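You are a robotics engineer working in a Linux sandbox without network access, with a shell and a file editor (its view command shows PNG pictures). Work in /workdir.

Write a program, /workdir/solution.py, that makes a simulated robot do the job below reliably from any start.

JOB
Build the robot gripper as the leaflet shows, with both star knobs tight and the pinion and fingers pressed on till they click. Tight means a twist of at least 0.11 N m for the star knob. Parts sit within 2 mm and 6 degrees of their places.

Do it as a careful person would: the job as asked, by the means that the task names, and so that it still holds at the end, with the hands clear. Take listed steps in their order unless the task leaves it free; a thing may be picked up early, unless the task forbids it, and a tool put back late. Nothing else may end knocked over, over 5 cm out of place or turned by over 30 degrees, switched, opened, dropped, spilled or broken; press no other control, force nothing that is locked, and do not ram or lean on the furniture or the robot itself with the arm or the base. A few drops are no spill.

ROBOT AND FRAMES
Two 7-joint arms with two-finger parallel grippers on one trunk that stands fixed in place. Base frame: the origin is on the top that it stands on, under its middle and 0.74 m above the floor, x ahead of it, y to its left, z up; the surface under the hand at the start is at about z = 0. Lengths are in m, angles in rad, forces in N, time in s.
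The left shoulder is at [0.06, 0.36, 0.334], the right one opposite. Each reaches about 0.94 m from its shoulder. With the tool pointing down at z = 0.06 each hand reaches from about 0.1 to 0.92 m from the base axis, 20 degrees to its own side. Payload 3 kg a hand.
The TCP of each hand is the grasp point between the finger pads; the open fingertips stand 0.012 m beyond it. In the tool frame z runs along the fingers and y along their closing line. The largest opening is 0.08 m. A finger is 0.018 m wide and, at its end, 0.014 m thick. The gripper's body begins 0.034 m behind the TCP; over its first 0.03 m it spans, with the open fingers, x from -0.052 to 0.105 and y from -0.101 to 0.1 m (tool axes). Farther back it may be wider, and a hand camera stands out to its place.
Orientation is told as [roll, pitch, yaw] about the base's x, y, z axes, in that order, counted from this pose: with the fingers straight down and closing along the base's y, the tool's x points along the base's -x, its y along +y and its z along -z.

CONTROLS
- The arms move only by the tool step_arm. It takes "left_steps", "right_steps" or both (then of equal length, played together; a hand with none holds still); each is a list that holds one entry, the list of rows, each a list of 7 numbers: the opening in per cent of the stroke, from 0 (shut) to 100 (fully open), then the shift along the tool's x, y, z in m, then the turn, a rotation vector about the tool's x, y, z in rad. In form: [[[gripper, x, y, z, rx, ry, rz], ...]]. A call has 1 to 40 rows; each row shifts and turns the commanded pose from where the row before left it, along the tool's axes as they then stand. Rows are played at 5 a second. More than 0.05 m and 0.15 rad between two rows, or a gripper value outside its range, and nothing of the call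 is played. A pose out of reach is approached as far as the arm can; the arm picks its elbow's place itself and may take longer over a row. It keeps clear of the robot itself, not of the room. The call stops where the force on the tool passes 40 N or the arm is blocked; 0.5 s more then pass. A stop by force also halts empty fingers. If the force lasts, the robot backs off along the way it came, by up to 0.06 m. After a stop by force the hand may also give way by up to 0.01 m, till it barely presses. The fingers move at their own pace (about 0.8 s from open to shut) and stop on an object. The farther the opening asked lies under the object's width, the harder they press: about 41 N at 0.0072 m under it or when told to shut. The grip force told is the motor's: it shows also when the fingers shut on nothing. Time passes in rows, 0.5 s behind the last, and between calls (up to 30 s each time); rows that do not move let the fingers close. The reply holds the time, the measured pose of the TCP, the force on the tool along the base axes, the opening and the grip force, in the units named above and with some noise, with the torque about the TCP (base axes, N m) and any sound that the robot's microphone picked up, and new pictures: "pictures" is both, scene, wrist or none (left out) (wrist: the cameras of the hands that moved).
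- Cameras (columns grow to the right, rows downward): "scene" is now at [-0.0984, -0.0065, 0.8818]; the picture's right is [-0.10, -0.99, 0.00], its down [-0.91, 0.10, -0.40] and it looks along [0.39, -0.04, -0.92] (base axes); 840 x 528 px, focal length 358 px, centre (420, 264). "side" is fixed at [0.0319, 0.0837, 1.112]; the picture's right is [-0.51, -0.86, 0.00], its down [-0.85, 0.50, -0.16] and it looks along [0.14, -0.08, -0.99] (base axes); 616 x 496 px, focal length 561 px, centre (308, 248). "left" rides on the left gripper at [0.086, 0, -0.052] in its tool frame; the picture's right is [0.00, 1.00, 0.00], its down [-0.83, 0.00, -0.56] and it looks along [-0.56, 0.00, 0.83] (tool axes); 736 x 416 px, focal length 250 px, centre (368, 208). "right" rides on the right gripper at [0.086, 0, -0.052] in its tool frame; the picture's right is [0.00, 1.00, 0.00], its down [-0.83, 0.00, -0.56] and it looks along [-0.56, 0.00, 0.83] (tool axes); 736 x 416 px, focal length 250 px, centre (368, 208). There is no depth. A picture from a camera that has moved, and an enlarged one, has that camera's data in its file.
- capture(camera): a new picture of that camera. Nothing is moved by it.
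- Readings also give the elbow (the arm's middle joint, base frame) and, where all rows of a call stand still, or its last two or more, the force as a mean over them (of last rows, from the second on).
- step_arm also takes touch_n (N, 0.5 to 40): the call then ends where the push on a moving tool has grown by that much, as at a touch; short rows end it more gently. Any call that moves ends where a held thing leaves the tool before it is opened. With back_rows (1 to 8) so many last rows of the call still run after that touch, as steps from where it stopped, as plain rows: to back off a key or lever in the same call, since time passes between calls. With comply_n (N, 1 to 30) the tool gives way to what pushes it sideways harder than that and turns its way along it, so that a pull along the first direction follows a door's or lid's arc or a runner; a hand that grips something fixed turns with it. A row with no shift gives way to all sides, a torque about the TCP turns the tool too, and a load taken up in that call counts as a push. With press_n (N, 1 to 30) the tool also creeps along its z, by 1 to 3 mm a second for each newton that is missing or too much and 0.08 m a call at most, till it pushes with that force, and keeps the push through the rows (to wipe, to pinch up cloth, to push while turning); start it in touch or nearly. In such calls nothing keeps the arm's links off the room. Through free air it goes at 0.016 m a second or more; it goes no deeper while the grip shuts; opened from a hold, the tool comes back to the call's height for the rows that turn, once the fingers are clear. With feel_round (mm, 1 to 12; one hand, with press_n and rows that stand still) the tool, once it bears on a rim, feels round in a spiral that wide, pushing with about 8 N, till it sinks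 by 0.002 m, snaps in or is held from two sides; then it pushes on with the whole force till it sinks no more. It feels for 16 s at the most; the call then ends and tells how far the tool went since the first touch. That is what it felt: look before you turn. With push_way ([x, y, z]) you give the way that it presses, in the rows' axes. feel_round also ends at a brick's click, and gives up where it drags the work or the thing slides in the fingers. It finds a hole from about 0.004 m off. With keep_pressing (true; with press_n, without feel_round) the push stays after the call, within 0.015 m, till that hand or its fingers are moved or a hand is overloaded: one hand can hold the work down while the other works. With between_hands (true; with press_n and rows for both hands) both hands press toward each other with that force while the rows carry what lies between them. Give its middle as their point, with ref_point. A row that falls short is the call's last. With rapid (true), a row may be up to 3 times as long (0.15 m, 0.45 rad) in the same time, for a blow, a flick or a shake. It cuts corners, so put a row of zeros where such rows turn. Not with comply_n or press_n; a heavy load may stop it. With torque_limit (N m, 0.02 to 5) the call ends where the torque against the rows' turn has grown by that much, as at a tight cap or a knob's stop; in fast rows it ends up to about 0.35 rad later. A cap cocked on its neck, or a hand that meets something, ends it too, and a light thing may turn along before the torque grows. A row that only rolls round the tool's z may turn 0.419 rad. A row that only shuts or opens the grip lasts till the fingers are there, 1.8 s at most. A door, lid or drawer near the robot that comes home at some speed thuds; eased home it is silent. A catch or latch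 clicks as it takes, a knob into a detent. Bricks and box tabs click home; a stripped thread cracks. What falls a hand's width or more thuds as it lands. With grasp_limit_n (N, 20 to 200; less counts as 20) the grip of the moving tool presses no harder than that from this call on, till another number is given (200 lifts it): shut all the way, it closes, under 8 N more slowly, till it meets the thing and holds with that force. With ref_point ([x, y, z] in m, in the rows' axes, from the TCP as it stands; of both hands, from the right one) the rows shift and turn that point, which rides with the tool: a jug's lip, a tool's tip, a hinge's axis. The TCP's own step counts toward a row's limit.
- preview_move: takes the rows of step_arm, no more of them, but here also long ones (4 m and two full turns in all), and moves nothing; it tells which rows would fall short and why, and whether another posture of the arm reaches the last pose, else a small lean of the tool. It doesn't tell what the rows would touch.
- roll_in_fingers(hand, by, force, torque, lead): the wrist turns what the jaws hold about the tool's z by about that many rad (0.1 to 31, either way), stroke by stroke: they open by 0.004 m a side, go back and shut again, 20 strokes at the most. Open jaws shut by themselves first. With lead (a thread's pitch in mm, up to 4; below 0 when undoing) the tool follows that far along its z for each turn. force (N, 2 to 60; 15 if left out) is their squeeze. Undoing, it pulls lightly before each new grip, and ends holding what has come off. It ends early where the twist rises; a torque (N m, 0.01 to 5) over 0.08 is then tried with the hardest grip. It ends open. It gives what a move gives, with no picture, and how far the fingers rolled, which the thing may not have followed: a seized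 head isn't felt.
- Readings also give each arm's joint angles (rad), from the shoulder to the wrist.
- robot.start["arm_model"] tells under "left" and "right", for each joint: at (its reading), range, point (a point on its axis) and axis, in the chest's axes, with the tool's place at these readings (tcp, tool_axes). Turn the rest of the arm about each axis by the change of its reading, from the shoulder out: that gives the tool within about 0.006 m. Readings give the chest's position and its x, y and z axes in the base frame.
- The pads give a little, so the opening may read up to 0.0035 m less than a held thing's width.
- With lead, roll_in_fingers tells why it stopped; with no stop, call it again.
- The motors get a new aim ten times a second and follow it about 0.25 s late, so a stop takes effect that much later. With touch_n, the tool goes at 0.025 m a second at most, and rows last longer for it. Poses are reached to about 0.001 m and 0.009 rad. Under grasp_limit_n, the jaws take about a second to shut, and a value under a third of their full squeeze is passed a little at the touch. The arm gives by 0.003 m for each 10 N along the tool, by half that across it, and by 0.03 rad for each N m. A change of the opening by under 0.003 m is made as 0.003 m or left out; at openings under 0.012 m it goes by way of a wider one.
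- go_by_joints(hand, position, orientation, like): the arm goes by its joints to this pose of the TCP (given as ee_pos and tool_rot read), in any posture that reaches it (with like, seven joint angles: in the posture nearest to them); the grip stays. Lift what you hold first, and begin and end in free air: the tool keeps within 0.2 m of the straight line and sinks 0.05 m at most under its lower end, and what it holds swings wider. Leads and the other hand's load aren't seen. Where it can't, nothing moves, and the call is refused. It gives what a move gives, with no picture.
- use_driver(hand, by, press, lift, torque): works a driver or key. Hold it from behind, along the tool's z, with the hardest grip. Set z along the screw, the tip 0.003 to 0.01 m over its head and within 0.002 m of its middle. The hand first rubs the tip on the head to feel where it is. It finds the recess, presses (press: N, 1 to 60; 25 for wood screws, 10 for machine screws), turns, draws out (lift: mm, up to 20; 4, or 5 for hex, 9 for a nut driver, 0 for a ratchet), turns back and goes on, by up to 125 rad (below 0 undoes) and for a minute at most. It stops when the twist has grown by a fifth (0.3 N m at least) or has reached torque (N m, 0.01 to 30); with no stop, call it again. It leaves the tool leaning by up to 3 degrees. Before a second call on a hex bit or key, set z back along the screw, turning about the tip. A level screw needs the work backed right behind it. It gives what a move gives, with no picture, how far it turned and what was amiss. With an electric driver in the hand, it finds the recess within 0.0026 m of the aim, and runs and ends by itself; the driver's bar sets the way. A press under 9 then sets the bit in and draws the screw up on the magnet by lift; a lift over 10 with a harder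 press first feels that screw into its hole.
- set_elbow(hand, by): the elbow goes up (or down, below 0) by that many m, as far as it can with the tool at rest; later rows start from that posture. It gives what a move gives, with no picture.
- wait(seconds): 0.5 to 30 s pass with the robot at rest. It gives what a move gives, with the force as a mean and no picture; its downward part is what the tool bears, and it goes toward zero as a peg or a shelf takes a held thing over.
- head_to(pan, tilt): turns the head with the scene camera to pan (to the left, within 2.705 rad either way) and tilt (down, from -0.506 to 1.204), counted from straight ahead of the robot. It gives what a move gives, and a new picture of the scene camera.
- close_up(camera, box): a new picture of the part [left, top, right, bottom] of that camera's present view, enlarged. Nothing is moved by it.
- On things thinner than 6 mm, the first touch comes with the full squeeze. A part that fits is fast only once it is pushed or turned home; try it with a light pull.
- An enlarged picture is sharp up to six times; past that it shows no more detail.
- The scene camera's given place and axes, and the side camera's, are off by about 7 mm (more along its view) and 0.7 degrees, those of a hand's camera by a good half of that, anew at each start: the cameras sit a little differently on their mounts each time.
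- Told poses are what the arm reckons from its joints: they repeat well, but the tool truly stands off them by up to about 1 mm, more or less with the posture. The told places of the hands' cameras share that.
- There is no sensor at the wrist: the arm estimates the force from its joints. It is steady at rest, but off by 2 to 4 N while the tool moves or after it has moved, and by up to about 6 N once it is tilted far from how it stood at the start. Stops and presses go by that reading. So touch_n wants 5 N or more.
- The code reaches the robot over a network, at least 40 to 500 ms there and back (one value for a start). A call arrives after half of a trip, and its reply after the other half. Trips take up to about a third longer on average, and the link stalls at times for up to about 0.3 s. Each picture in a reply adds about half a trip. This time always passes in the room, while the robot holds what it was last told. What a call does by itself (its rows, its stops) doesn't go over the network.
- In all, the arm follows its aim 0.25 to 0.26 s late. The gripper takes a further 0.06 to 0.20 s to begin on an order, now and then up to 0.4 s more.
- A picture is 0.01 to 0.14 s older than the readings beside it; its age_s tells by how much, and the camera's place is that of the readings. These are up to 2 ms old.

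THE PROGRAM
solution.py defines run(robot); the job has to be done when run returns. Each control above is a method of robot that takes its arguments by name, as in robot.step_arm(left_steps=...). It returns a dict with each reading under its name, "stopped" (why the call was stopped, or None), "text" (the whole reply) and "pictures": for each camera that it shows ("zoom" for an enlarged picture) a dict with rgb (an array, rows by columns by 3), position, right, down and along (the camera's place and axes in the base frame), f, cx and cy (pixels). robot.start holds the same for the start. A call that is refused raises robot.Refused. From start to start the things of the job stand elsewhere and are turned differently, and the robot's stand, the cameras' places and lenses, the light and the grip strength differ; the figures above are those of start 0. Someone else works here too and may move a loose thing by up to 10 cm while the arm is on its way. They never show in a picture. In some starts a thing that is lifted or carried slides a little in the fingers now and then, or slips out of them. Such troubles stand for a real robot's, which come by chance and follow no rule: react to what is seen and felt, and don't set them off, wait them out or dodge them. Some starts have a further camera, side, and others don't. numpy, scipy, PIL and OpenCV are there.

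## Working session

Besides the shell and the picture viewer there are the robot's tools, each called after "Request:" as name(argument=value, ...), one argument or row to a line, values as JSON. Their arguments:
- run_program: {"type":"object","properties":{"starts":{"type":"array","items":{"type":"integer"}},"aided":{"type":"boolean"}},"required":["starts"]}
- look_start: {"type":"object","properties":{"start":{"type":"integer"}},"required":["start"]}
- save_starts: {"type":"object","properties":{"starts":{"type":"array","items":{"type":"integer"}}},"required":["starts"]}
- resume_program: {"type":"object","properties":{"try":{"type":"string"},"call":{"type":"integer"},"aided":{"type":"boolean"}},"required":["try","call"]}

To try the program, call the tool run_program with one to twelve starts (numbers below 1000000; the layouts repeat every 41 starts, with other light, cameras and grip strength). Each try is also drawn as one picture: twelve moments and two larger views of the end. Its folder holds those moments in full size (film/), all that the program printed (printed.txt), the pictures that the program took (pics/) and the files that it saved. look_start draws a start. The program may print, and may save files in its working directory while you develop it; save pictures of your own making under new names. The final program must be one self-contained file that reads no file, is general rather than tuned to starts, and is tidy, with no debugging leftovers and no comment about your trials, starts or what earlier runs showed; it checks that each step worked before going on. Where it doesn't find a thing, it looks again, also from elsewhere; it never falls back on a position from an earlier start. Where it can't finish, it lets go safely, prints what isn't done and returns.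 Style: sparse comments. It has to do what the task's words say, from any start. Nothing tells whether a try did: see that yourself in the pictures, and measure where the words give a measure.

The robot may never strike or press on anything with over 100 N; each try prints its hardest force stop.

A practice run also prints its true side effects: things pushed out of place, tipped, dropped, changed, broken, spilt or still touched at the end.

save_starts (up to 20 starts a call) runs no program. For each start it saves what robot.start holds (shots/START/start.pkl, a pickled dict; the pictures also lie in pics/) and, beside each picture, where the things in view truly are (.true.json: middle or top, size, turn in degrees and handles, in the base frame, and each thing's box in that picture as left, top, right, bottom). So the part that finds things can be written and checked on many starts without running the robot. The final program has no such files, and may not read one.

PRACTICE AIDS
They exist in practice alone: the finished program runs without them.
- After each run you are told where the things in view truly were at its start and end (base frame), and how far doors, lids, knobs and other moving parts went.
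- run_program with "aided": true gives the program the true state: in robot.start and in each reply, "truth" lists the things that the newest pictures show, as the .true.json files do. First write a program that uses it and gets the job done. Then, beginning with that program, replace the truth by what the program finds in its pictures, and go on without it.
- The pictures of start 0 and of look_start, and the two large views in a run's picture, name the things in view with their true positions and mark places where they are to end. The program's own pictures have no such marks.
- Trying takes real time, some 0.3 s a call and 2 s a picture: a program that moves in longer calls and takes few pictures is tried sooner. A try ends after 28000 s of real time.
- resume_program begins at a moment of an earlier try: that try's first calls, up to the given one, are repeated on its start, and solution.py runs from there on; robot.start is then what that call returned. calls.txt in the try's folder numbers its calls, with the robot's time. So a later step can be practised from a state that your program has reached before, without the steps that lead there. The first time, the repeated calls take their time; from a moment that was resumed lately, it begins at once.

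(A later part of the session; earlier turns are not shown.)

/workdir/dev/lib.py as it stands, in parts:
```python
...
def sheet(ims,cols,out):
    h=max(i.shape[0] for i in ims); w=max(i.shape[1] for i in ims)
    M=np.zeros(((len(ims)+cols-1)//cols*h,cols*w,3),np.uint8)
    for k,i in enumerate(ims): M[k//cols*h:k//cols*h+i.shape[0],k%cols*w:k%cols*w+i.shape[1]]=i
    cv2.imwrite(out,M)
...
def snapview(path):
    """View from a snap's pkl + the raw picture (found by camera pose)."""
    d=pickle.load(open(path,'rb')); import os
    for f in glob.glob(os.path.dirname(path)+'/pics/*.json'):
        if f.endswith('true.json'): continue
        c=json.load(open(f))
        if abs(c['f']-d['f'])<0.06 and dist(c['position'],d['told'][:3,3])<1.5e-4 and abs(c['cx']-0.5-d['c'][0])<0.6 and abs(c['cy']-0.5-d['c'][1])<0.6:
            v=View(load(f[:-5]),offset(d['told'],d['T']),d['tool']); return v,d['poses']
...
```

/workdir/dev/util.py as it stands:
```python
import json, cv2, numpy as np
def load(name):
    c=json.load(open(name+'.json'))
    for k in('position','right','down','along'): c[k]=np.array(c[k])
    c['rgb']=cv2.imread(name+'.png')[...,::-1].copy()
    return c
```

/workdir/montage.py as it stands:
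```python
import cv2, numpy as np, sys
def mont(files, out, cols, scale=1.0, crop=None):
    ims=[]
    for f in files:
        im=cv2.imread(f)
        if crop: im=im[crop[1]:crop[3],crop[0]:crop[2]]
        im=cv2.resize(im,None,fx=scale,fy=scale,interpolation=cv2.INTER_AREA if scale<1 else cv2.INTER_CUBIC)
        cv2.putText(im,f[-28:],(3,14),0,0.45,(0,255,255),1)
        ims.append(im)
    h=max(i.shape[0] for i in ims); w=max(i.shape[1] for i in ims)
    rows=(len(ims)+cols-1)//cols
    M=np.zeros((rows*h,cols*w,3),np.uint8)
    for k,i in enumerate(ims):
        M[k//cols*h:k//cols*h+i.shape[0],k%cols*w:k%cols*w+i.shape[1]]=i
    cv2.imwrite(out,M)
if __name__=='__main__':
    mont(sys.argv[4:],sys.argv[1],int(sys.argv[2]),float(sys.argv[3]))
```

View /workdir/v/p.png

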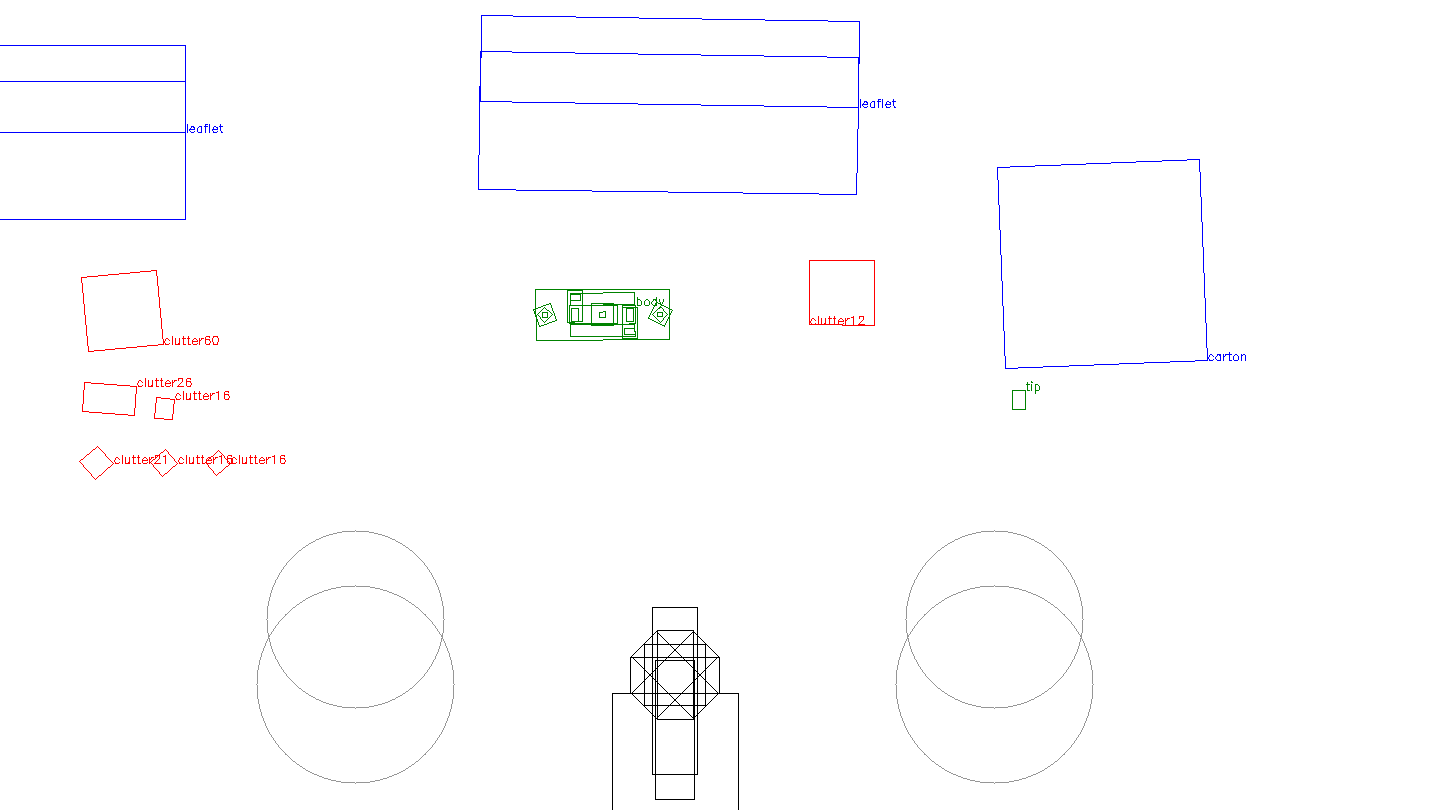

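```bash
cd /workdir && awk '/## fitting a finger/{f=1} f' runs/030_start45/log.txt | grep -v "swing" | sed -n 1,95p | cut -c1-210; ls runs/030_start45 | grep "^s05[2-4].*jpg"
```

```text
[499 t1291] ## fitting a finger
[499 t1291]   shift finger 196 450 5 [np.float64(4.8), np.float64(4.9), np.float64(4.4), np.float64(6.0), np.float64(4.9)]
[500 t1297]    rows 2 miss [0.  0.9 0.1 0.  0.  0. ] F [0.8 1.4 0.2] w 0.0257
[506 t1309] identify finger left [np.float64(0.82), np.float64(0.82)] [-2.   0.7 -0.2] up [-0.994  0.    -0.113] z 10.0
[507 t1313]    rows 13 miss [-0.   0.3  0.1  3.  -0.4 -3. ] F [1.9 2.2 1.4] w 0.0257
[508 t1313]   low 0.78 [ 0.   0.1  0.   0.   0.  -1.3] joint [ 0.1  0.2  0.   0.   0.  -1.5]
[509 t1315]    rows 2 miss [-0.   0.2 -0.   3.  -0.4 -3. ] F [1.8 2.2 1.5] w 0.0132
[510 t1315]   shut finger 0.0132 0.68 [ 0.   0.  -0.1  2.2  0.   0.2] hold [-0.   0.1  0.2  5.3  0.2 -3.3]
[511 t1317]    rows 3 miss [-0.2 -0.6 -0.5  3.  -0.4 -3. ] F [1.5 0.9 0.2] w 0.0132
[514 t1325]    rows 12 miss [-0.   0.1  0.3  0.2 -1.7  0.8] F [1.8 1.2 2. ] w 0.0132
[515 t1328]       > step_arm {'touch_n': 6} stopped in row 10 (left hand): the force on the tool changed by as much as was asked; the commanded pose now lies on the row's line, as far along as the tool got
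[515 t1328]    rows 10 miss [ 2.4  0.4 -0.8  0.4 -1.7  1.6] F [2.9 2.6 2.6] w 0.0132
[515 t1328]   put finger [ 0.6  0.3 -0.   0.4 -1.7  1.6] height 0.6 [2.9 2.6 2.6]
[516 t1330]    rows 2 miss [ 0.   0.   0.   1.8  0.  -0.8] F [2.5 2.6 2.2] w 0.0262
[517 t1331]    rows 3 miss [ 0.5 -0.2 -0.2 -2.  -2.  -0. ] F [2.3 0.1 0. ] w 0.0262
[520 t1335] identify finger left [np.float64(0.84), np.float64(0.84)] [-0.2  0.4 -0.1] up [0. 0. 1.] z -0.1
[521 t1339]    rows 13 miss [-0.2 -0.5  0.3  0.  -3.   0.5] F [0.7 1.7 3.6] w 0.0259
[522 t1339]   low 0.86 [ 0.3  0.   0.   0.   0.  -1.8] joint [-0.  -0.1  0.2  0.   0.   2.1]
[523 t1341]    rows 2 miss [ 0.  -0.   0.4  2.  -3.   0.5] F [0.2 0.9 3. ] w 0.014
[524 t1341]   shut finger 0.014 0.61 [-0.6 -0.   0.   0.   0.  -2.6] hold [-0.4 -0.3  0.5 -2.2 -2.9 -0.1]
[525 t1343]    rows 3 miss [ 0.4  0.3  0.5 -0.  -2.  -1.5] F [ 0.6  2.  -1.1] w 0.014
[527 t1347] identify body left [np.float64(0.56)] [0.8 1.  1. ] up [0. 0. 1.] z -1.5
[527 t1347]   member rack 0.43 [-3.1  0.6  0.   0.   0.   0. ]
[528 t1352]    rows 11 miss [-0.9 -0.2  0.6 -2.2 -0.1 -0. ] F [1.8 1.1 1.3] w 0.014
[529 t1352]   held finger 0.57 0.81 0.2 [-0.5 -0.   0.5  2.1  5.1  1.1] w 0.014
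[530 t1352]   low 0.53 [-0.1 -0.1  0.   0.   0.  -1. ] joint [-0.1 -0.1  0.2  0.   0.  -0.5]
[531 t1355]    rows 3 miss [-0.   0.1  0.4 -2.2 -0.1 -2.5] F [0.5 1.3 0. ] w 0.014
[532 t1357]       > step_arm {'touch_n': 10} stopped in row 6 (left hand): the force on the tool changed by as much as was asked; the commanded pose now lies on the row's line, as far along as the tool got
[532 t1357]    rows 20 miss [ -0.3   0.5 -14.4  -2.2  -0.1  -2.5] F [1.7 1.1 2.4] w 0.014
[532 t1357]   in finger 0 0 [-0.2 -0.6 13.4 -2.2  0.1  2.5] [1.7 1.1 2.4]
[533 t1358]    rows 3 miss [-0.1 -0.6  0.1 -0.2 -0.1  1.5] F [1.8 0.9 0.7] w 0.014
[534 t1360]       > step_arm {'touch_n': 10} stopped in row 6 (left hand): the force on the tool changed by as much as was asked; the commanded pose now lies on the row's line, as far along as the tool got
[534 t1360]    rows 20 miss [ -0.2  -0.  -14.4  -0.2  -0.1   1.5] F [0.7 1.8 0.8] w 0.014
[534 t1360]   in finger 1.2 0 [ 1.1  0.  13.4 -0.2  0.1 -1.5] [0.7 1.8 0.8]
[535 t1362]    rows 3 miss [-0.  -0.2  0.4 -0.2 -0.1  1.5] F [-0.6  0.5  0.8] w 0.014
[536 t1364]       > step_arm {'touch_n': 10} stopped in row 6 (left hand): the force on the tool changed by as much as was asked; the commanded pose now lies on the row's line, as far along as the tool got
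[536 t1364]    rows 21 miss [ -0.1   0.2 -14.4  -0.2  -0.1   1.5] F [-1.3  1.2  1.7] w 0.014
[536 t1364]   in finger -1.2 0 [-1.2 -0.2 13.4 -0.2  0.1 -1.5] [-1.3  1.2  1.7]
[537 t1365]    rows 3 miss [-0.3 -0.3  0.3 -0.2 -0.1  2.5] F [-0.1  1.1 -0.6] w 0.014
[538 t1367]       > step_arm {'touch_n': 10} stopped in row 6 (left hand): the force on the tool changed by as much as was asked; the commanded pose now lies on the row's line, as far along as the tool got
[538 t1367]    rows 20 miss [ -0.4   0.  -14.4  -0.2  -0.1   1.5] F [ 1.2  2.3 -0.1] w 0.014
[538 t1367]   in finger 0 1.2 [-0.4 -1.3 13.4 -0.2  0.1 -1.5] [ 1.2  2.3 -0.1]
[539 t1368]    rows 3 miss [ 0.1 -0.2  0.4 -0.2 -0.1  2.5] F [ 0.4  1.2 -0.9] w 0.014
[540 t1370]       > step_arm {'touch_n': 10} stopped in row 5 (left hand): the force on the tool changed by as much as was asked; the commanded pose now lies on the row's line, as far along as the tool got
[540 t1370]    rows 21 miss [  0.1  -0.1 -14.3  -0.2  -0.1   2.5] F [0.  1.1 0.6] w 0.014
[540 t1370]   in finger 0 -1.2 [ 0.2  1.3 13.3 -0.2  0.1 -2.5] [0.  1.1 0.6]
[541 t1371]    rows 3 miss [-0.3 -1.2  0.1 -0.2 -0.2 -7.5] F [0.9 0.5 0.4] w 0.014
[542 t1374]       > step_arm {'touch_n': 10} stopped in row 7 (left hand): the force on the tool changed by as much as was asked; the commanded pose now lies on the row's line, as far along as the tool got
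[542 t1374]    rows 21 miss [  0.1  -0.2 -14.6  -0.2  -0.2  -7.5] F [1.1 0.3 0.8] w 0.014
[542 t1374]   in finger 2.4 0 [ 2.5  0.2 13.5 -0.2  0.1  7.5] [1.1 0.3 0.8]
[543 t1375]    rows 3 miss [ 0.3 -0.4  0.5 -0.2 -0.1  0.5] F [-0.1  2.8  0.2] w 0.014
[544 t1377]       > step_arm {'touch_n': 10} stopped in row 6 (left hand): the force on the tool changed by as much as was asked; the commanded pose now lies on the row's line, as far along as the tool got
[544 t1377]    rows 20 miss [  0.1   0.2 -14.4  -0.2  -0.1   0.5] F [0.5 0.9 2. ] w 0.014
[544 t1377]   in finger -2.4 0 [-2.2 -0.3 13.4 -0.2  0.1 -0.5] [0.5 0.9 2. ]
[544 t1377] TROUBLE Trouble("the finger doesn't go in") 
[545 t1378]    rows 3 miss [-1.2 -0.4  0.3  0.   0.   0. ] F [ 0.   1.7 -0.2] w 0.014
[548 t1385]    rows 12 miss [-0.3 -0.1 -0.7 -0.2 -0.1  0.7] F [1. 1. 1.] w 0.014
[549 t1388]    rows 11 miss [-0.2  0.6 -2.3 -2.2  1.9  0.7] F [-0.3  2.1  4.3] w 0.014
[549 t1388]   put finger [-0.2  0.6 -0.3 -2.2  1.9  0.7] height 0.3 [-0.3  2.1  4.3]
[550 t1390]    rows 2 miss [-0.1 -0.1 -0.1  2.  -2.   0. ] F [-1.   0.9  0.2] w 0.0259
[551 t1391]    rows 3 miss [-0.4 -0.9  2.  -0.   2.  -2. ] F [-0.1  1.  -0.9] w 0.0259
[553 t1392] identify finger left [np.float64(0.86), np.float64(0.86)] [-0.4 -0.4 -0.1] up [0. 0. 1.] z -0.1
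[554 t1397]    rows 13 miss [ 0.1 -0.4  0.1  3.  -1.   3.2] F [-0.1  0.9  0.7] w 0.0259
[555 t1397]   low 0.66 [ 0.3 -0.2  0.   0.   0.   4.8] joint [ 0.2 -0.2 -0.1  0.   0.   0.7]
[556 t1399]    rows 2 miss [ 0.1 -0.4 -0.   2.  -3.   3.2] F [1.7 0.8 2.9] w 0.014
[557 t1399]   shut finger 0.014 0.74 [0.1 0.3 0.  0.  0.  1.5] hold [ 0.2 -0.3 -0.1 -2.7 -3.   5.1]
[558 t1401]    rows 3 miss [ 0.1 -0.6  1.2  3.  -3.   3.2] F [0.  1.5 0.7] w 0.014
[560 t1403] identify body left [np.float64(0.56)] [ 0.3  0.4 -0.4] up [0. 0. 1.] z -1.8
[560 t1403]   member rack 0.48 [-2.6  0.5  0.   0.   0.   0. ]
[561 t1408]    rows 11 miss [-0.5  0.3  0.5 -0.7 -6.   2.3] F [1.8 1.6 0.5] w 0.014
[562 t1408]   held finger 0.75 0.82 0.1 [-0.1  0.   0.1  2.   5.3  4.7] w 0.014
[563 t1408]   low 0.49 [-0.2 -0.3  0.   0.   0.  -1.9] joint [-0.1 -0.2  0.3  0.   0.  -0.7]
[564 t1412]    rows 3 miss [-0.4 -0.3  0.   0.3 -6.   3.5] F [ 1.3  1.8 -0.1] w 0.014
[565 t1414]       > step_arm {'touch_n': 10} stopped in row 7 (left hand): the force on the tool changed by as much as was asked; the commanded pose now lies on the row's line, as far along as the tool got
[565 t1414]    rows 20 miss [ -0.4   0.4 -14.    0.3  -6.    3.5] F [0.3 1.5 0.6] w 0.014
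[565 t1414]   in finger 0 0 [-0.5 -0.4 13.   0.3  6.  -3.5] [0.3 1.5 0.6]
[566 t1415]    rows 3 miss [ 0.1 -0.7 -0.2  2.3  7.  -3.5] F [1.5 1.5 0. ] w 0.014
[567 t1417]       > step_arm {'touch_n': 10} stopped in row 7 (left hand): the force on the tool changed by as much as was asked; the commanded pose now lies on the row's line, as far along as the tool got
[567 t1417]    rows 20 miss [  0.1  -0.4 -14.1   2.3   5.   -3.5] F [1.8 2.  1. ] w 0.014
[567 t1417]   in finger 1.2 0 [ 1.5  0.4 13.1  2.3 -5.   3.5] [1.8 2.  1. ]
[568 t1419]    rows 3 miss [ 0.3 -0.6  0.2 -5.7  1.  -1.5] F [-0.2  2.8  1. ] w 0.014
[569 t1421]       > step_arm {'touch_n': 10} stopped in row 8 (left hand): the force on the tool changed by as much as was asked; the commanded pose now lies on the row's line, as far along as the tool got
[569 t1421]    rows 20 miss [ -0.3   0.4 -14.   -4.7   2.   -0.5] F [1.4 2.6 0.5] w 0.014
[569 t1421]   in finger -1.2 0 [-1.4 -0.5 13.  -4.7 -2.   0.5] [1.4 2.6 0.5]
[570 t1423]    rows 3 miss [-0.3 -0.9 -0.3  6.3 -2.  -0.5] F [1.4 3.3 1.6] w 0.014
[571 t1425]       > step_arm {'touch_n': 10} stopped in row 7 (left hand): the force on the tool changed by as much as was asked; the commanded pose now lies on the row's line, as far along as the tool got
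[571 t1425]    rows 20 miss [ -0.5  -0.4 -14.    8.3  -2.   -0.5] F [0.2 1.1 2.2] w 0.014
[571 t1425]   in finger 0 1.2 [-0.5 -0.6 13.   8.3  1.9  0.5] [0.2 1.1 2.2]
[572 t1426]    rows 3 miss [ 0.7 -0.   0.5 -4.7  1.  -0.5] F [1.7 0.1 1.5] w 0.014
[573 t1429]       > step_arm {'touch_n': 10} stopped in row 8 (left hand): the force on the tool changed by as much as was asked; the commanded pose now lies on the row's line, as far along as the tool got
[573 t1429]    rows 20 miss [  0.5   0.4 -14.1  -4.7   1.   -0.5] F [2.9 1.5 0.5] w 0.014
[573 t1429]   in finger 0 -1.2 [ 0.5  0.6 13.1 -4.7 -1.   0.5] [2.9 1.5 0.5]
[574 t1430]    rows 3 miss [-0.1 -1.   0.2 -4.7  1.  -0.5] F [1.  2.  1.3] w 0.014
[575 t1432]       > step_arm {'touch_n': 10} stopped in row 8 (left hand): the force on the tool changed by as much as was asked; the commanded pose now lies on the row's line, as far along as the tool got
[575 t1432]    rows 20 miss [ -0.1   0.2 -13.9   2.3  -1.   -0.5] F [1.  1.3 0.8] w 0.014
s0520_see_finger.jpg
s0522_low_finger.jpg
s0524_shut_finger.jpg
s0527_member_rack.jpg
s0527_see_body.jpg
s0529_held_finger.jpg
s0530_near_finger.jpg
```

```bash
cd /workdir && grep "member rack\|in rack\|member pinion" runs/030_start45/log.txt | cut -c1-120; cd runs/030_start45; python - <<'EOF'
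import sys; sys.path.insert(0,'/workdir/dev')
from lib import *
ims=[]
for n in ('s0527_member_rack','s0530_near_finger'):
    v,poses=snapview('/workdir/runs/030_start45/'+n+'.pkl')
    ims.append(cv2.resize(v.rgb[::-1,::-1,::-1].copy(),None,fx=1.0,fy=1.0)); ims.append(cv2.imread(n+'.jpg'))
sheet(ims,2,'/workdir/v/a.png')
EOF
```

```text
[184 t281]   member pinion 0.6 [    0.8     0.5     2.7    -0.     -0.  -3134.5]
[199 t308]   in rack 0 0 [ 0.4  0.1 -0.8  2.1 -1.4 -3. ] [ 1.   0.2 -1.5]
[202 t311]   member rack 0.62 [ 3.9 -0.2  1.   0.   0.  -0.3]
[205 t315]   member rack 0.53 [ 2.4 -0.1 -1.6  0.   0.   0.9]
[233 t366]   in rack 0 0 [-0.1  0.3 -0.4  4.8  2.7 -0.4] [ 0.5 -1.1 -2.4]
[236 t369]   member rack 0.57 [-0.3 -0.2 -0.3  0.   0.  -3.1]
[527 t1347]   member rack 0.43 [-3.1  0.6  0.   0.   0.   0. ]
[560 t1403]   member rack 0.48 [-2.6  0.5  0.   0.   0.   0. ]
[593 t1462]   member rack 0.49 [-2.3  0.6  0.   0.   0.   0. ]
[626 t1520]   member rack 0.5 [-2.2  0.6  0.   0.   0.   0. ]
[659 t1577]   member rack 0.46 [-2.1  0.6  0.   0.   0.   0. ]
[692 t1632]   member rack 0.5 [-2.3  0.5  0.   0.   0.   0. ]
[725 t1688]   member rack 0.44 [-2.1  0.6  0.   0.   0.   0. ]
[758 t1743]   member rack 0.49 [-2.   0.6  0.   0.   0.   0. ]Traceback (most recent call last):
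  File "<stdin>", line 5, in <module>
TypeError: cannot unpack non-iterable NoneType object
```

View /workdir/v/a.png

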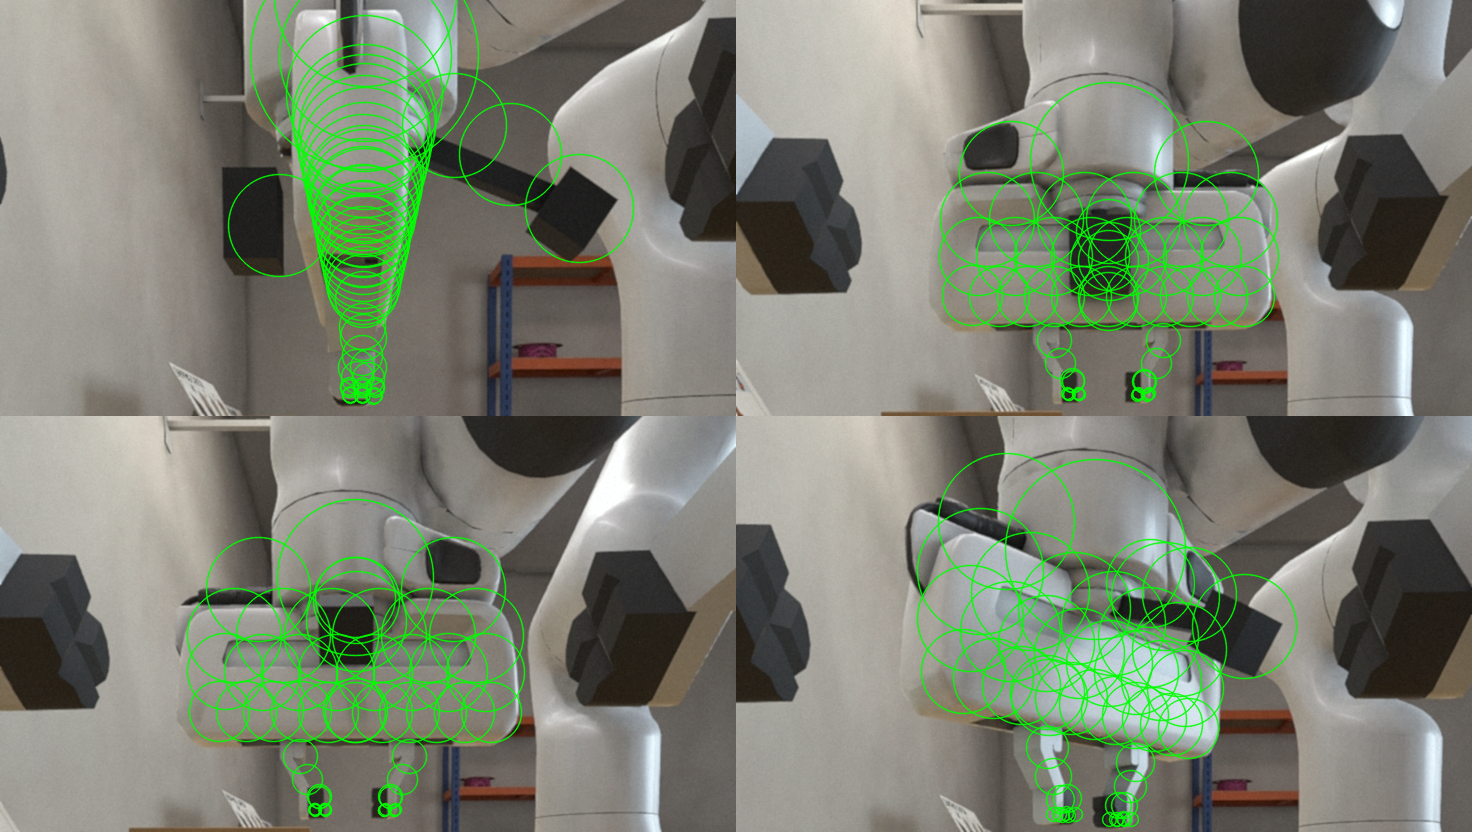

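```bash
cd /workdir && sed -n '/## fitting a rack/,/## fitting a spacer/p' runs/030_start45/log.txt | grep -v swing | head -40 | cut -c1-180;  python montage.py v/a.png 2 1.0 runs/030_start45/s0202_member_rack.jpg runs/030_start45/s0236_member_rack.jpg runs/030_start45/s0527_member_rack.jpg runs/030_start45/s0530_near_finger.jpg
```

```text
[184 t281] ## fitting a rack
[185 t283]    rows 2 miss [0.5 0.2 0.6 0.  0.  0. ] F [ 1.7  1.2 -1.8] w 0.0192
[187 t286] identify rack right [np.float64(0.63), np.float64(0.53)] [ 1.  -2.1  0.4] up [0. 0. 1.] z -0.1
[188 t291]    rows 13 miss [0.  0.  0.4 0.  0.  1.6] F [ 2.   1.7 -1.7] w 0.0192
[189 t291]   low 0.36 [-0.3 -0.4  0.   0.   0.  -2.8] joint [-0.4  0.2  0.4  0.   0.   0.9]
[190 t293]    rows 2 miss [-0.  -0.1  0.3  2.   0.   1.6] F [ 2.2  1.5 -1.3] w 0.0065
[191 t293]   shut rack 0.0065 0.28 [ -1.5   0.2   0.    0.    0.  -11.5] hold [-0.9 -0.1  0.6 -0.9 -0.4 -7.7]
[192 t295]    rows 3 miss [ 0.1 -0.8  0.2  2.   0.   1.6] F [-1.   2.  -1.9] w 0.0065
[194 t297] identify body right [np.float64(0.61)] [-0.1  0.4 -0.2] up [0. 0. 1.] z 1.5
[195 t301]    rows 11 miss [ 0.1  0.  -0.1  2.1  1.4  3.5] F [ 0.   0.7 -1.1] w 0.0065
[196 t301]   held rack 0.2 0.56 0.3 [ 2.9  0.1 -1.6  1.4  2.3 -7.4] w 0.0065
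[197 t301]   low 0.58 [0.5 0.  0.  0.  0.  0.7] joint [ 0.2 -0.1  0.2  0.   0.  -0.6]
[198 t304]    rows 3 miss [ 0.6  0.3 -0.5  2.1  1.4  3. ] F [1.1 0.8 0. ] w 0.0065
[199 t308]    rows 19 miss [0.4 0.1 0.3 2.1 1.4 3. ] F [ 1.   0.2 -1.5] w 0.0065
[199 t308]   in rack 0 0 [ 0.4  0.1 -0.8  2.1 -1.4 -3. ] [ 1.   0.2 -1.5]
[200 t310]    rows 2 miss [0. 0. 0. 0. 0. 0.] F [ 0.8  0.2 -1.3] w 0.0154
[201 t311]    rows 3 miss [ 0.3  0.3 -0.2  0.   0.   0. ] F [ 0.3  0.2 -1.5] w 0.0154
[202 t311] identify body right [np.float64(0.59)] [ 0.1  0.1 -0.6] up [0. 0. 1.] z 1.1
[202 t311]   member rack 0.62 [ 3.9 -0.2  1.   0.   0.  -0.3]
[204 t315]    rows 2 miss [-0.3 -0.2 -0.4 -2.   2.   3.6] F [ 1.  -0.4 -0.8] w 0.0799
[205 t315] identify body right [np.float64(0.63)] [-0.4 -0.3  1. ] up [0. 0. 1.] z 2.1
[205 t315]   member rack 0.53 [ 2.4 -0.1 -1.6  0.   0.   0.9]
[205 t315] ## fitting a rack
[205 t315]   shift rack 365 211 3 [np.float64(1.8), np.float64(1.9), np.float64(1.9), np.float64(1.9), np.float64(1.9)]
[206 t320]    rows 2 miss [-0.2 -0.3 -0.4 -2.   2.   3.6] F [ 1.2 -0.4 -0.8] w 0.0213
[208 t322] identify rack right [np.float64(0.55), np.float64(0.7)] [-2.1  2.6  2. ] up [0. 0. 1.] z 1.5
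[209 t322]   refit leaflet 0.52 [  0.  12. -10.]
[210 t327]    rows 13 miss [ 0.5 -0.3  0.4 -2.  -0.   4.4] F [-0.9  0.5 -2.3] w 0.0213
[211 t327]   low 0.65 [ 0.3 -0.6  0.   0.   0.  -2.8] joint [-0.2 -0.1  0.4  0.   0.   2.2]
[212 t329]    rows 2 miss [ 0.5 -0.3  0.2 -2.   0.  -3.6] F [-0.8  0.6 -1.8] w 0.0108
[213 t329]   shut rack 0.0108 0.71 [ 0.2 -0.5  0.   0.   0.  -3.2] hold [ 0.3 -0.7  0.4  1.1  2.4 -3.9]
[214 t331]    rows 3 miss [ 0.4 -0.8  1.2 -2.   0.  -3.6] F [ 0.6  0.1 -1.1] w 0.0108
[216 t335]    rows 12 miss [-0.   0.2 -0.2  2.4 -3.9  1.9] F [ 0.   0.3 -0.9] w 0.0108
[217 t338]       > step_arm {'touch_n': 6} stopped in row 11 (right hand): the force on the tool changed by as much as was asked; the commanded pose now lies on the row's line, as 
[217 t338]    rows 11 miss [-0.5  0.7 -4.   4.4 -1.9  1.9] F [ 0.7  0.4 -0.3] w 0.0108
[217 t338]   put rack [-0.5  0.7 -2.   4.4 -1.9  1.9] height 2.0 [ 0.7  0.4 -0.3]
[218 t340]    rows 2 miss [ 0.1 -0.6 -0.1  0.   0.   0. ] F [ 1.3 -0.1 -0.9] w 0.0208
[219 t341]    rows 3 miss [-0.2  0.1  0.1 -2.  -2.   0. ] F [ 0.9  0.3 -1.6] w 0.0208
[221 t344] identify rack right [np.float64(0.73), np.float64(0.69)] [ 0.1 -0.1  0.4] up [0. 0. 1.] z 0.4
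[222 t349]    rows 13 miss [-0.  -0.3  0.4 -0.   3.   5.2] F [ 0.3 -0.7  0.1] w 0.0178
```

View /workdir/v/a.png

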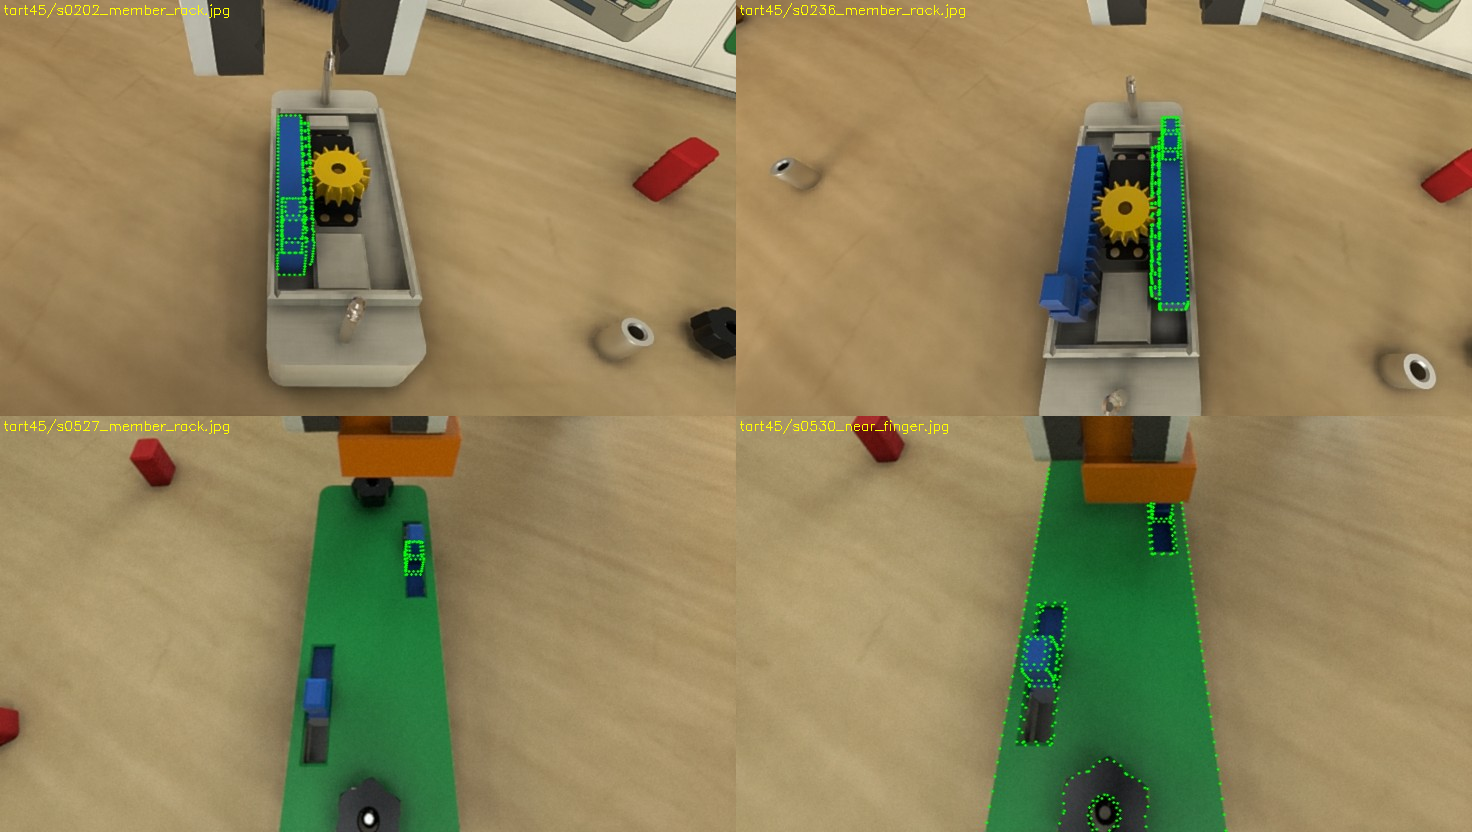

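```bash
cd /workdir && python montage.py v/a.png 2 1.0 runs/030_start45/s0187_see_rack.jpg runs/030_start45/s0189_low_rack.jpg runs/030_start45/s0191_shut_rack.jpg runs/030_start45/s0196_held_rack.jpg; sed -n 1,150p src/25_find.py
```

```text
# ---------------------------------------------------------------- finding things by colour and outline

PAINT = {"body": "grey", "servo": "grey", "pinion": "yellow", "rack": "blue", "spacer": "grey", "cover": "green",
         "knob": "grey", "finger": "orange", "tip": "red"}


def tints(view):
    L = np.log(cv2.GaussianBlur(view.rgb.astype(np.float32), (0, 0), 1.0) + 6)
    return np.dstack([L[..., 0] - L[..., 1], L[..., 2] - L[..., 1], L.mean(2)])


def table_tone(view):
    """The tint of the table between the arms."""
    P = np.array(list(itertools.product(np.linspace(0.15, 0.35, 30), np.linspace(-0.2, 0.2, 30), [0])))
    return np.median(sample(tints(view), view.project(P)), 0)


def sample(image, uv):
    h, w = image.shape[:2]
    return image[np.clip(uv[..., 1] + 0.5, 0, h - 1).astype(int), np.clip(uv[..., 0] + 0.5, 0, w - 1).astype(int)]


def colours(view, tone):
    """Masks of the colours in a picture, judged against the table."""
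    F = tints(view)
    some = F[::4, ::4].reshape(-1, 3)
    for radius in (0.08, 0.05, 0.04):
        near = some[np.linalg.norm(some[:, :2] - tone[:2], axis=1) < radius]
        tone = np.median(near, 0) if len(near) > 500 else tone
    u, v, light = np.moveaxis(F - tone, 2, 0)
    wood = (np.hypot(u - 0.01, v + 0.01) < 0.075) & (light > -1.0)
    card = ~wood & (v < -0.04) & (v > -0.4) & (u > 0.04) & (u < 0.26)
    return {"wood": wood, "card": card, "brown": wood | card, "dark": light < -0.7, "dim": light < -0.1,
            "odd": (np.hypot(u, v) > 0.15) | (light < -1.0),
            "grey": (v > 0.09) & (u > -0.35) & (u < 0.6 * v - 0.06) | (light < -1.2) & (np.abs(u) < 0.3),
            "yellow": (v < -0.55) & (u < 0.25) & (u > -0.2), "orange": (v < -0.4) & (u > 0.25),
            "red": (u > 0.65) & (v > -0.25), "green": (u < -0.5) & (v < 0.15), "blue": (u < -0.32) & (v > 0.45)}


def disc(radius):
    return cv2.getStructuringElement(cv2.MORPH_ELLIPSE, (2 * round(radius) + 1,) * 2)


def silhouette(view, shape, T, size, corner=0, k=1.0):
    mask = np.zeros(size, np.uint8)
    for lump in shape.lumps:
        uv = np.clip((view.project(put(T, lump)) - corner + 0.5) * k - 0.5, -4000, 4000)
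        cv2.fillConvexPoly(mask, cv2.convexHull(np.round(uv * 16).astype(np.int32)), 1, cv2.LINE_8, 4)
    return mask


def islands(view, mask, wood, least, most, shore):
    """The patches of the mask that lie on the table and whose area is in that range, with their places."""
    px = float(view.scale(view.ground(view.size / 2)))
    mask = cv2.morphologyEx(mask.astype(np.uint8), cv2.MORPH_CLOSE, disc(min(1.5 * MM * px, 10)))
    _, labels, stats, middles = cv2.connectedComponentsWithStats(mask)
    for n, (area, middle) in enumerate(zip(stats[1:, 4], middles[1:]), 1):
        P = view.ground(middle, 0.01)
        px = float(view.scale(P))
        if least < area / px ** 2 < most and -0.08 < P[0] < 0.72 and dist(P, view.eye) < 1.3:
            patch = (labels == n).astype(np.uint8)
            inner, outer = (cv2.dilate(patch, np.ones((2 * round(r * px) + 1,) * 2)) for r in (0.004, 0.009))
            if wood[outer > inner].sum() > shore * (outer > inner).sum():
                yield patch, P


def guesses(view, patch, P, shape, ways, spins):
    """(overlap, index of the resting way, pose) for the poses whose outline best covers the patch."""
    px = float(view.scale(P))
    k = min(1.0, 24 / (shape.radius * px))
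    pad = round(2.6 * shape.radius * px)
    x, y, w, h = cv2.boundingRect(patch)
    field = cv2.resize(np.pad(patch[y:y + h, x:x + w], pad).astype(np.float32), None, fx=k, fy=k,
                       interpolation=cv2.INTER_AREA)
    found = []
    for n, rest in enumerate(ways):
        period = 2 * PI / (spins if abs(rest[2, 2]) > 0.999 else 1)
        for yaw in np.arange(0, period - 0.01, PI / 12):
            T = pose(R=rz(yaw)) @ rest
            middle = put(T, shape.middle)
            T[:3, 3] += view.ground(view.project(P), middle[2]) - middle
            corner = view.project(P) - pad / 2
            stamp = silhouette(view, shape, T, (round(pad * k),) * 2, corner, k).astype(np.float32)
            _, common, _, place = cv2.minMaxLoc(cv2.GaussianBlur(cv2.matchTemplate(field, stamp, cv2.TM_CCORR), (3, 3), 0))
            shift = np.array(place) / k + [x - pad, y - pad] - corner
            T[:3, 3] += view.ground(view.project(P) + shift, middle[2]) - put(T, shape.middle)
            found.append((common / (field.sum() + stamp.sum() - common), n, T))
    return sorted(found, key=lambda g: -g[0])


def slide(view, shape, T, reach, spin, sink=0.0003, keep=3):
    """Fits a thing that lies on the table."""
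    frame = pose(put(T, shape.middle))
    L = inv(frame) @ T
    found, quality = locate(view, merged([(shape, L)]), frame, (reach, reach, 0, 0, 0, spin),
                            (0.01, 0.01, sink, 0, 0, 2 * spin), max(0.5 * MM, reach / 12), keep)
    return found @ L, quality


def triangulate(steep, low, shape, T, spin):
    """Betters a pose found in a steep view by a second view from low down."""
    frame = pose(put(T, shape.middle))
    L = inv(frame) @ T
    shape = merged([(shape, L)])
    near, quality = locate(low, shape, frame, (0.002, 0.002, 0, 0, 0, 0), (0.003, 0.003, 0, 0, 0, spin))
    if quality < 0.15:
        return T, quality
    found = [Match(steep, shape, frame, 0.2 * MM), Match(low, shape, near, 0.2 * MM)]
    x = solve(lambda y: np.concatenate([m.errors(nudge(frame, y)) for m in found]),
              np.concatenate([m.weight / m.weight.sum() * 20 for m in found]), np.zeros(6),
              (0.01, 0.01, 0.001, 0, 0, spin), 0.002)
    note("  low", round(quality, 2), mm(offset(frame, near)), "joint", mm(x))  #DEV
    return nudge(frame, x) @ L, quality


def spot(view, masks, kind, shape=None):
    """(merit, pose) for each part of that kind in the picture, the best first."""
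    mask = masks[PAINT[kind]] if shape is None else ~masks["wood"]
    shape = shape or SHAPES[kind]
    sizes = np.sort(shape.high - shape.low)
    # Bare metal mirrors the table, so a spacer's patch shows only a bit of it.
    shiny = kind == "spacer"
    found = []
    for patch, P in islands(view, mask, masks["wood"], sizes[0] * sizes[1] * (0.08 if shiny else 0.4),
                            sizes[1] * sizes[2] * (1.5 if shiny else 4.5), 0.65 if shiny else 0.35):
        dark, dim = (masks[shade][patch > 0].mean() for shade in ("dark", "dim"))
        if {"servo": dark < 0.45, "knob": dim < 0.6, "spacer": dark > 0.45}.get(kind):
            continue
        options = guesses(view, patch, P, shape, RESTS[kind], 48 if shiny else SPINS.get(kind, 1))
        tried, fits = [], []
        for overlap, n, T in options:
            angles = [dist(offset(T, S)[3:]) for m, S in tried if m == n]
            if shiny:
                skip = any(not 0.3 < a < PI - 0.3 for a in angles)
            else:
                skip = overlap < max(0.45, options[0][0] - 0.15) or len(angles) == 3 or min(angles, default=1) < 0.3
            if not skip:
                tried.append((n, T))
                spin = 0.3 * n if shiny else min(0.2, 1.2 * PI / SPINS.get(kind, 1))
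                T, quality = slide(view, shape, T, 0.007 if shiny else 0.002 + shape.radius / 20, spin, keep=2)
                in_view = view.shows(view.project(put(T, shape.P))).mean()
                fits.append((quality * in_view ** 2 * (1 if shiny else min(1, overlap / 0.8)) * (1 if n else 1.1), T))
                note("      guess", kind, np.round(P[:2], 3), n, round(float(overlap), 2), round(quality, 2)) if VERBOSE else None  #DEV
        found += sorted(fits, key=lambda f: -f[0])[:1]
    return sorted(found, key=lambda f: -f[0])


def pairs(a, b, across, n):
```

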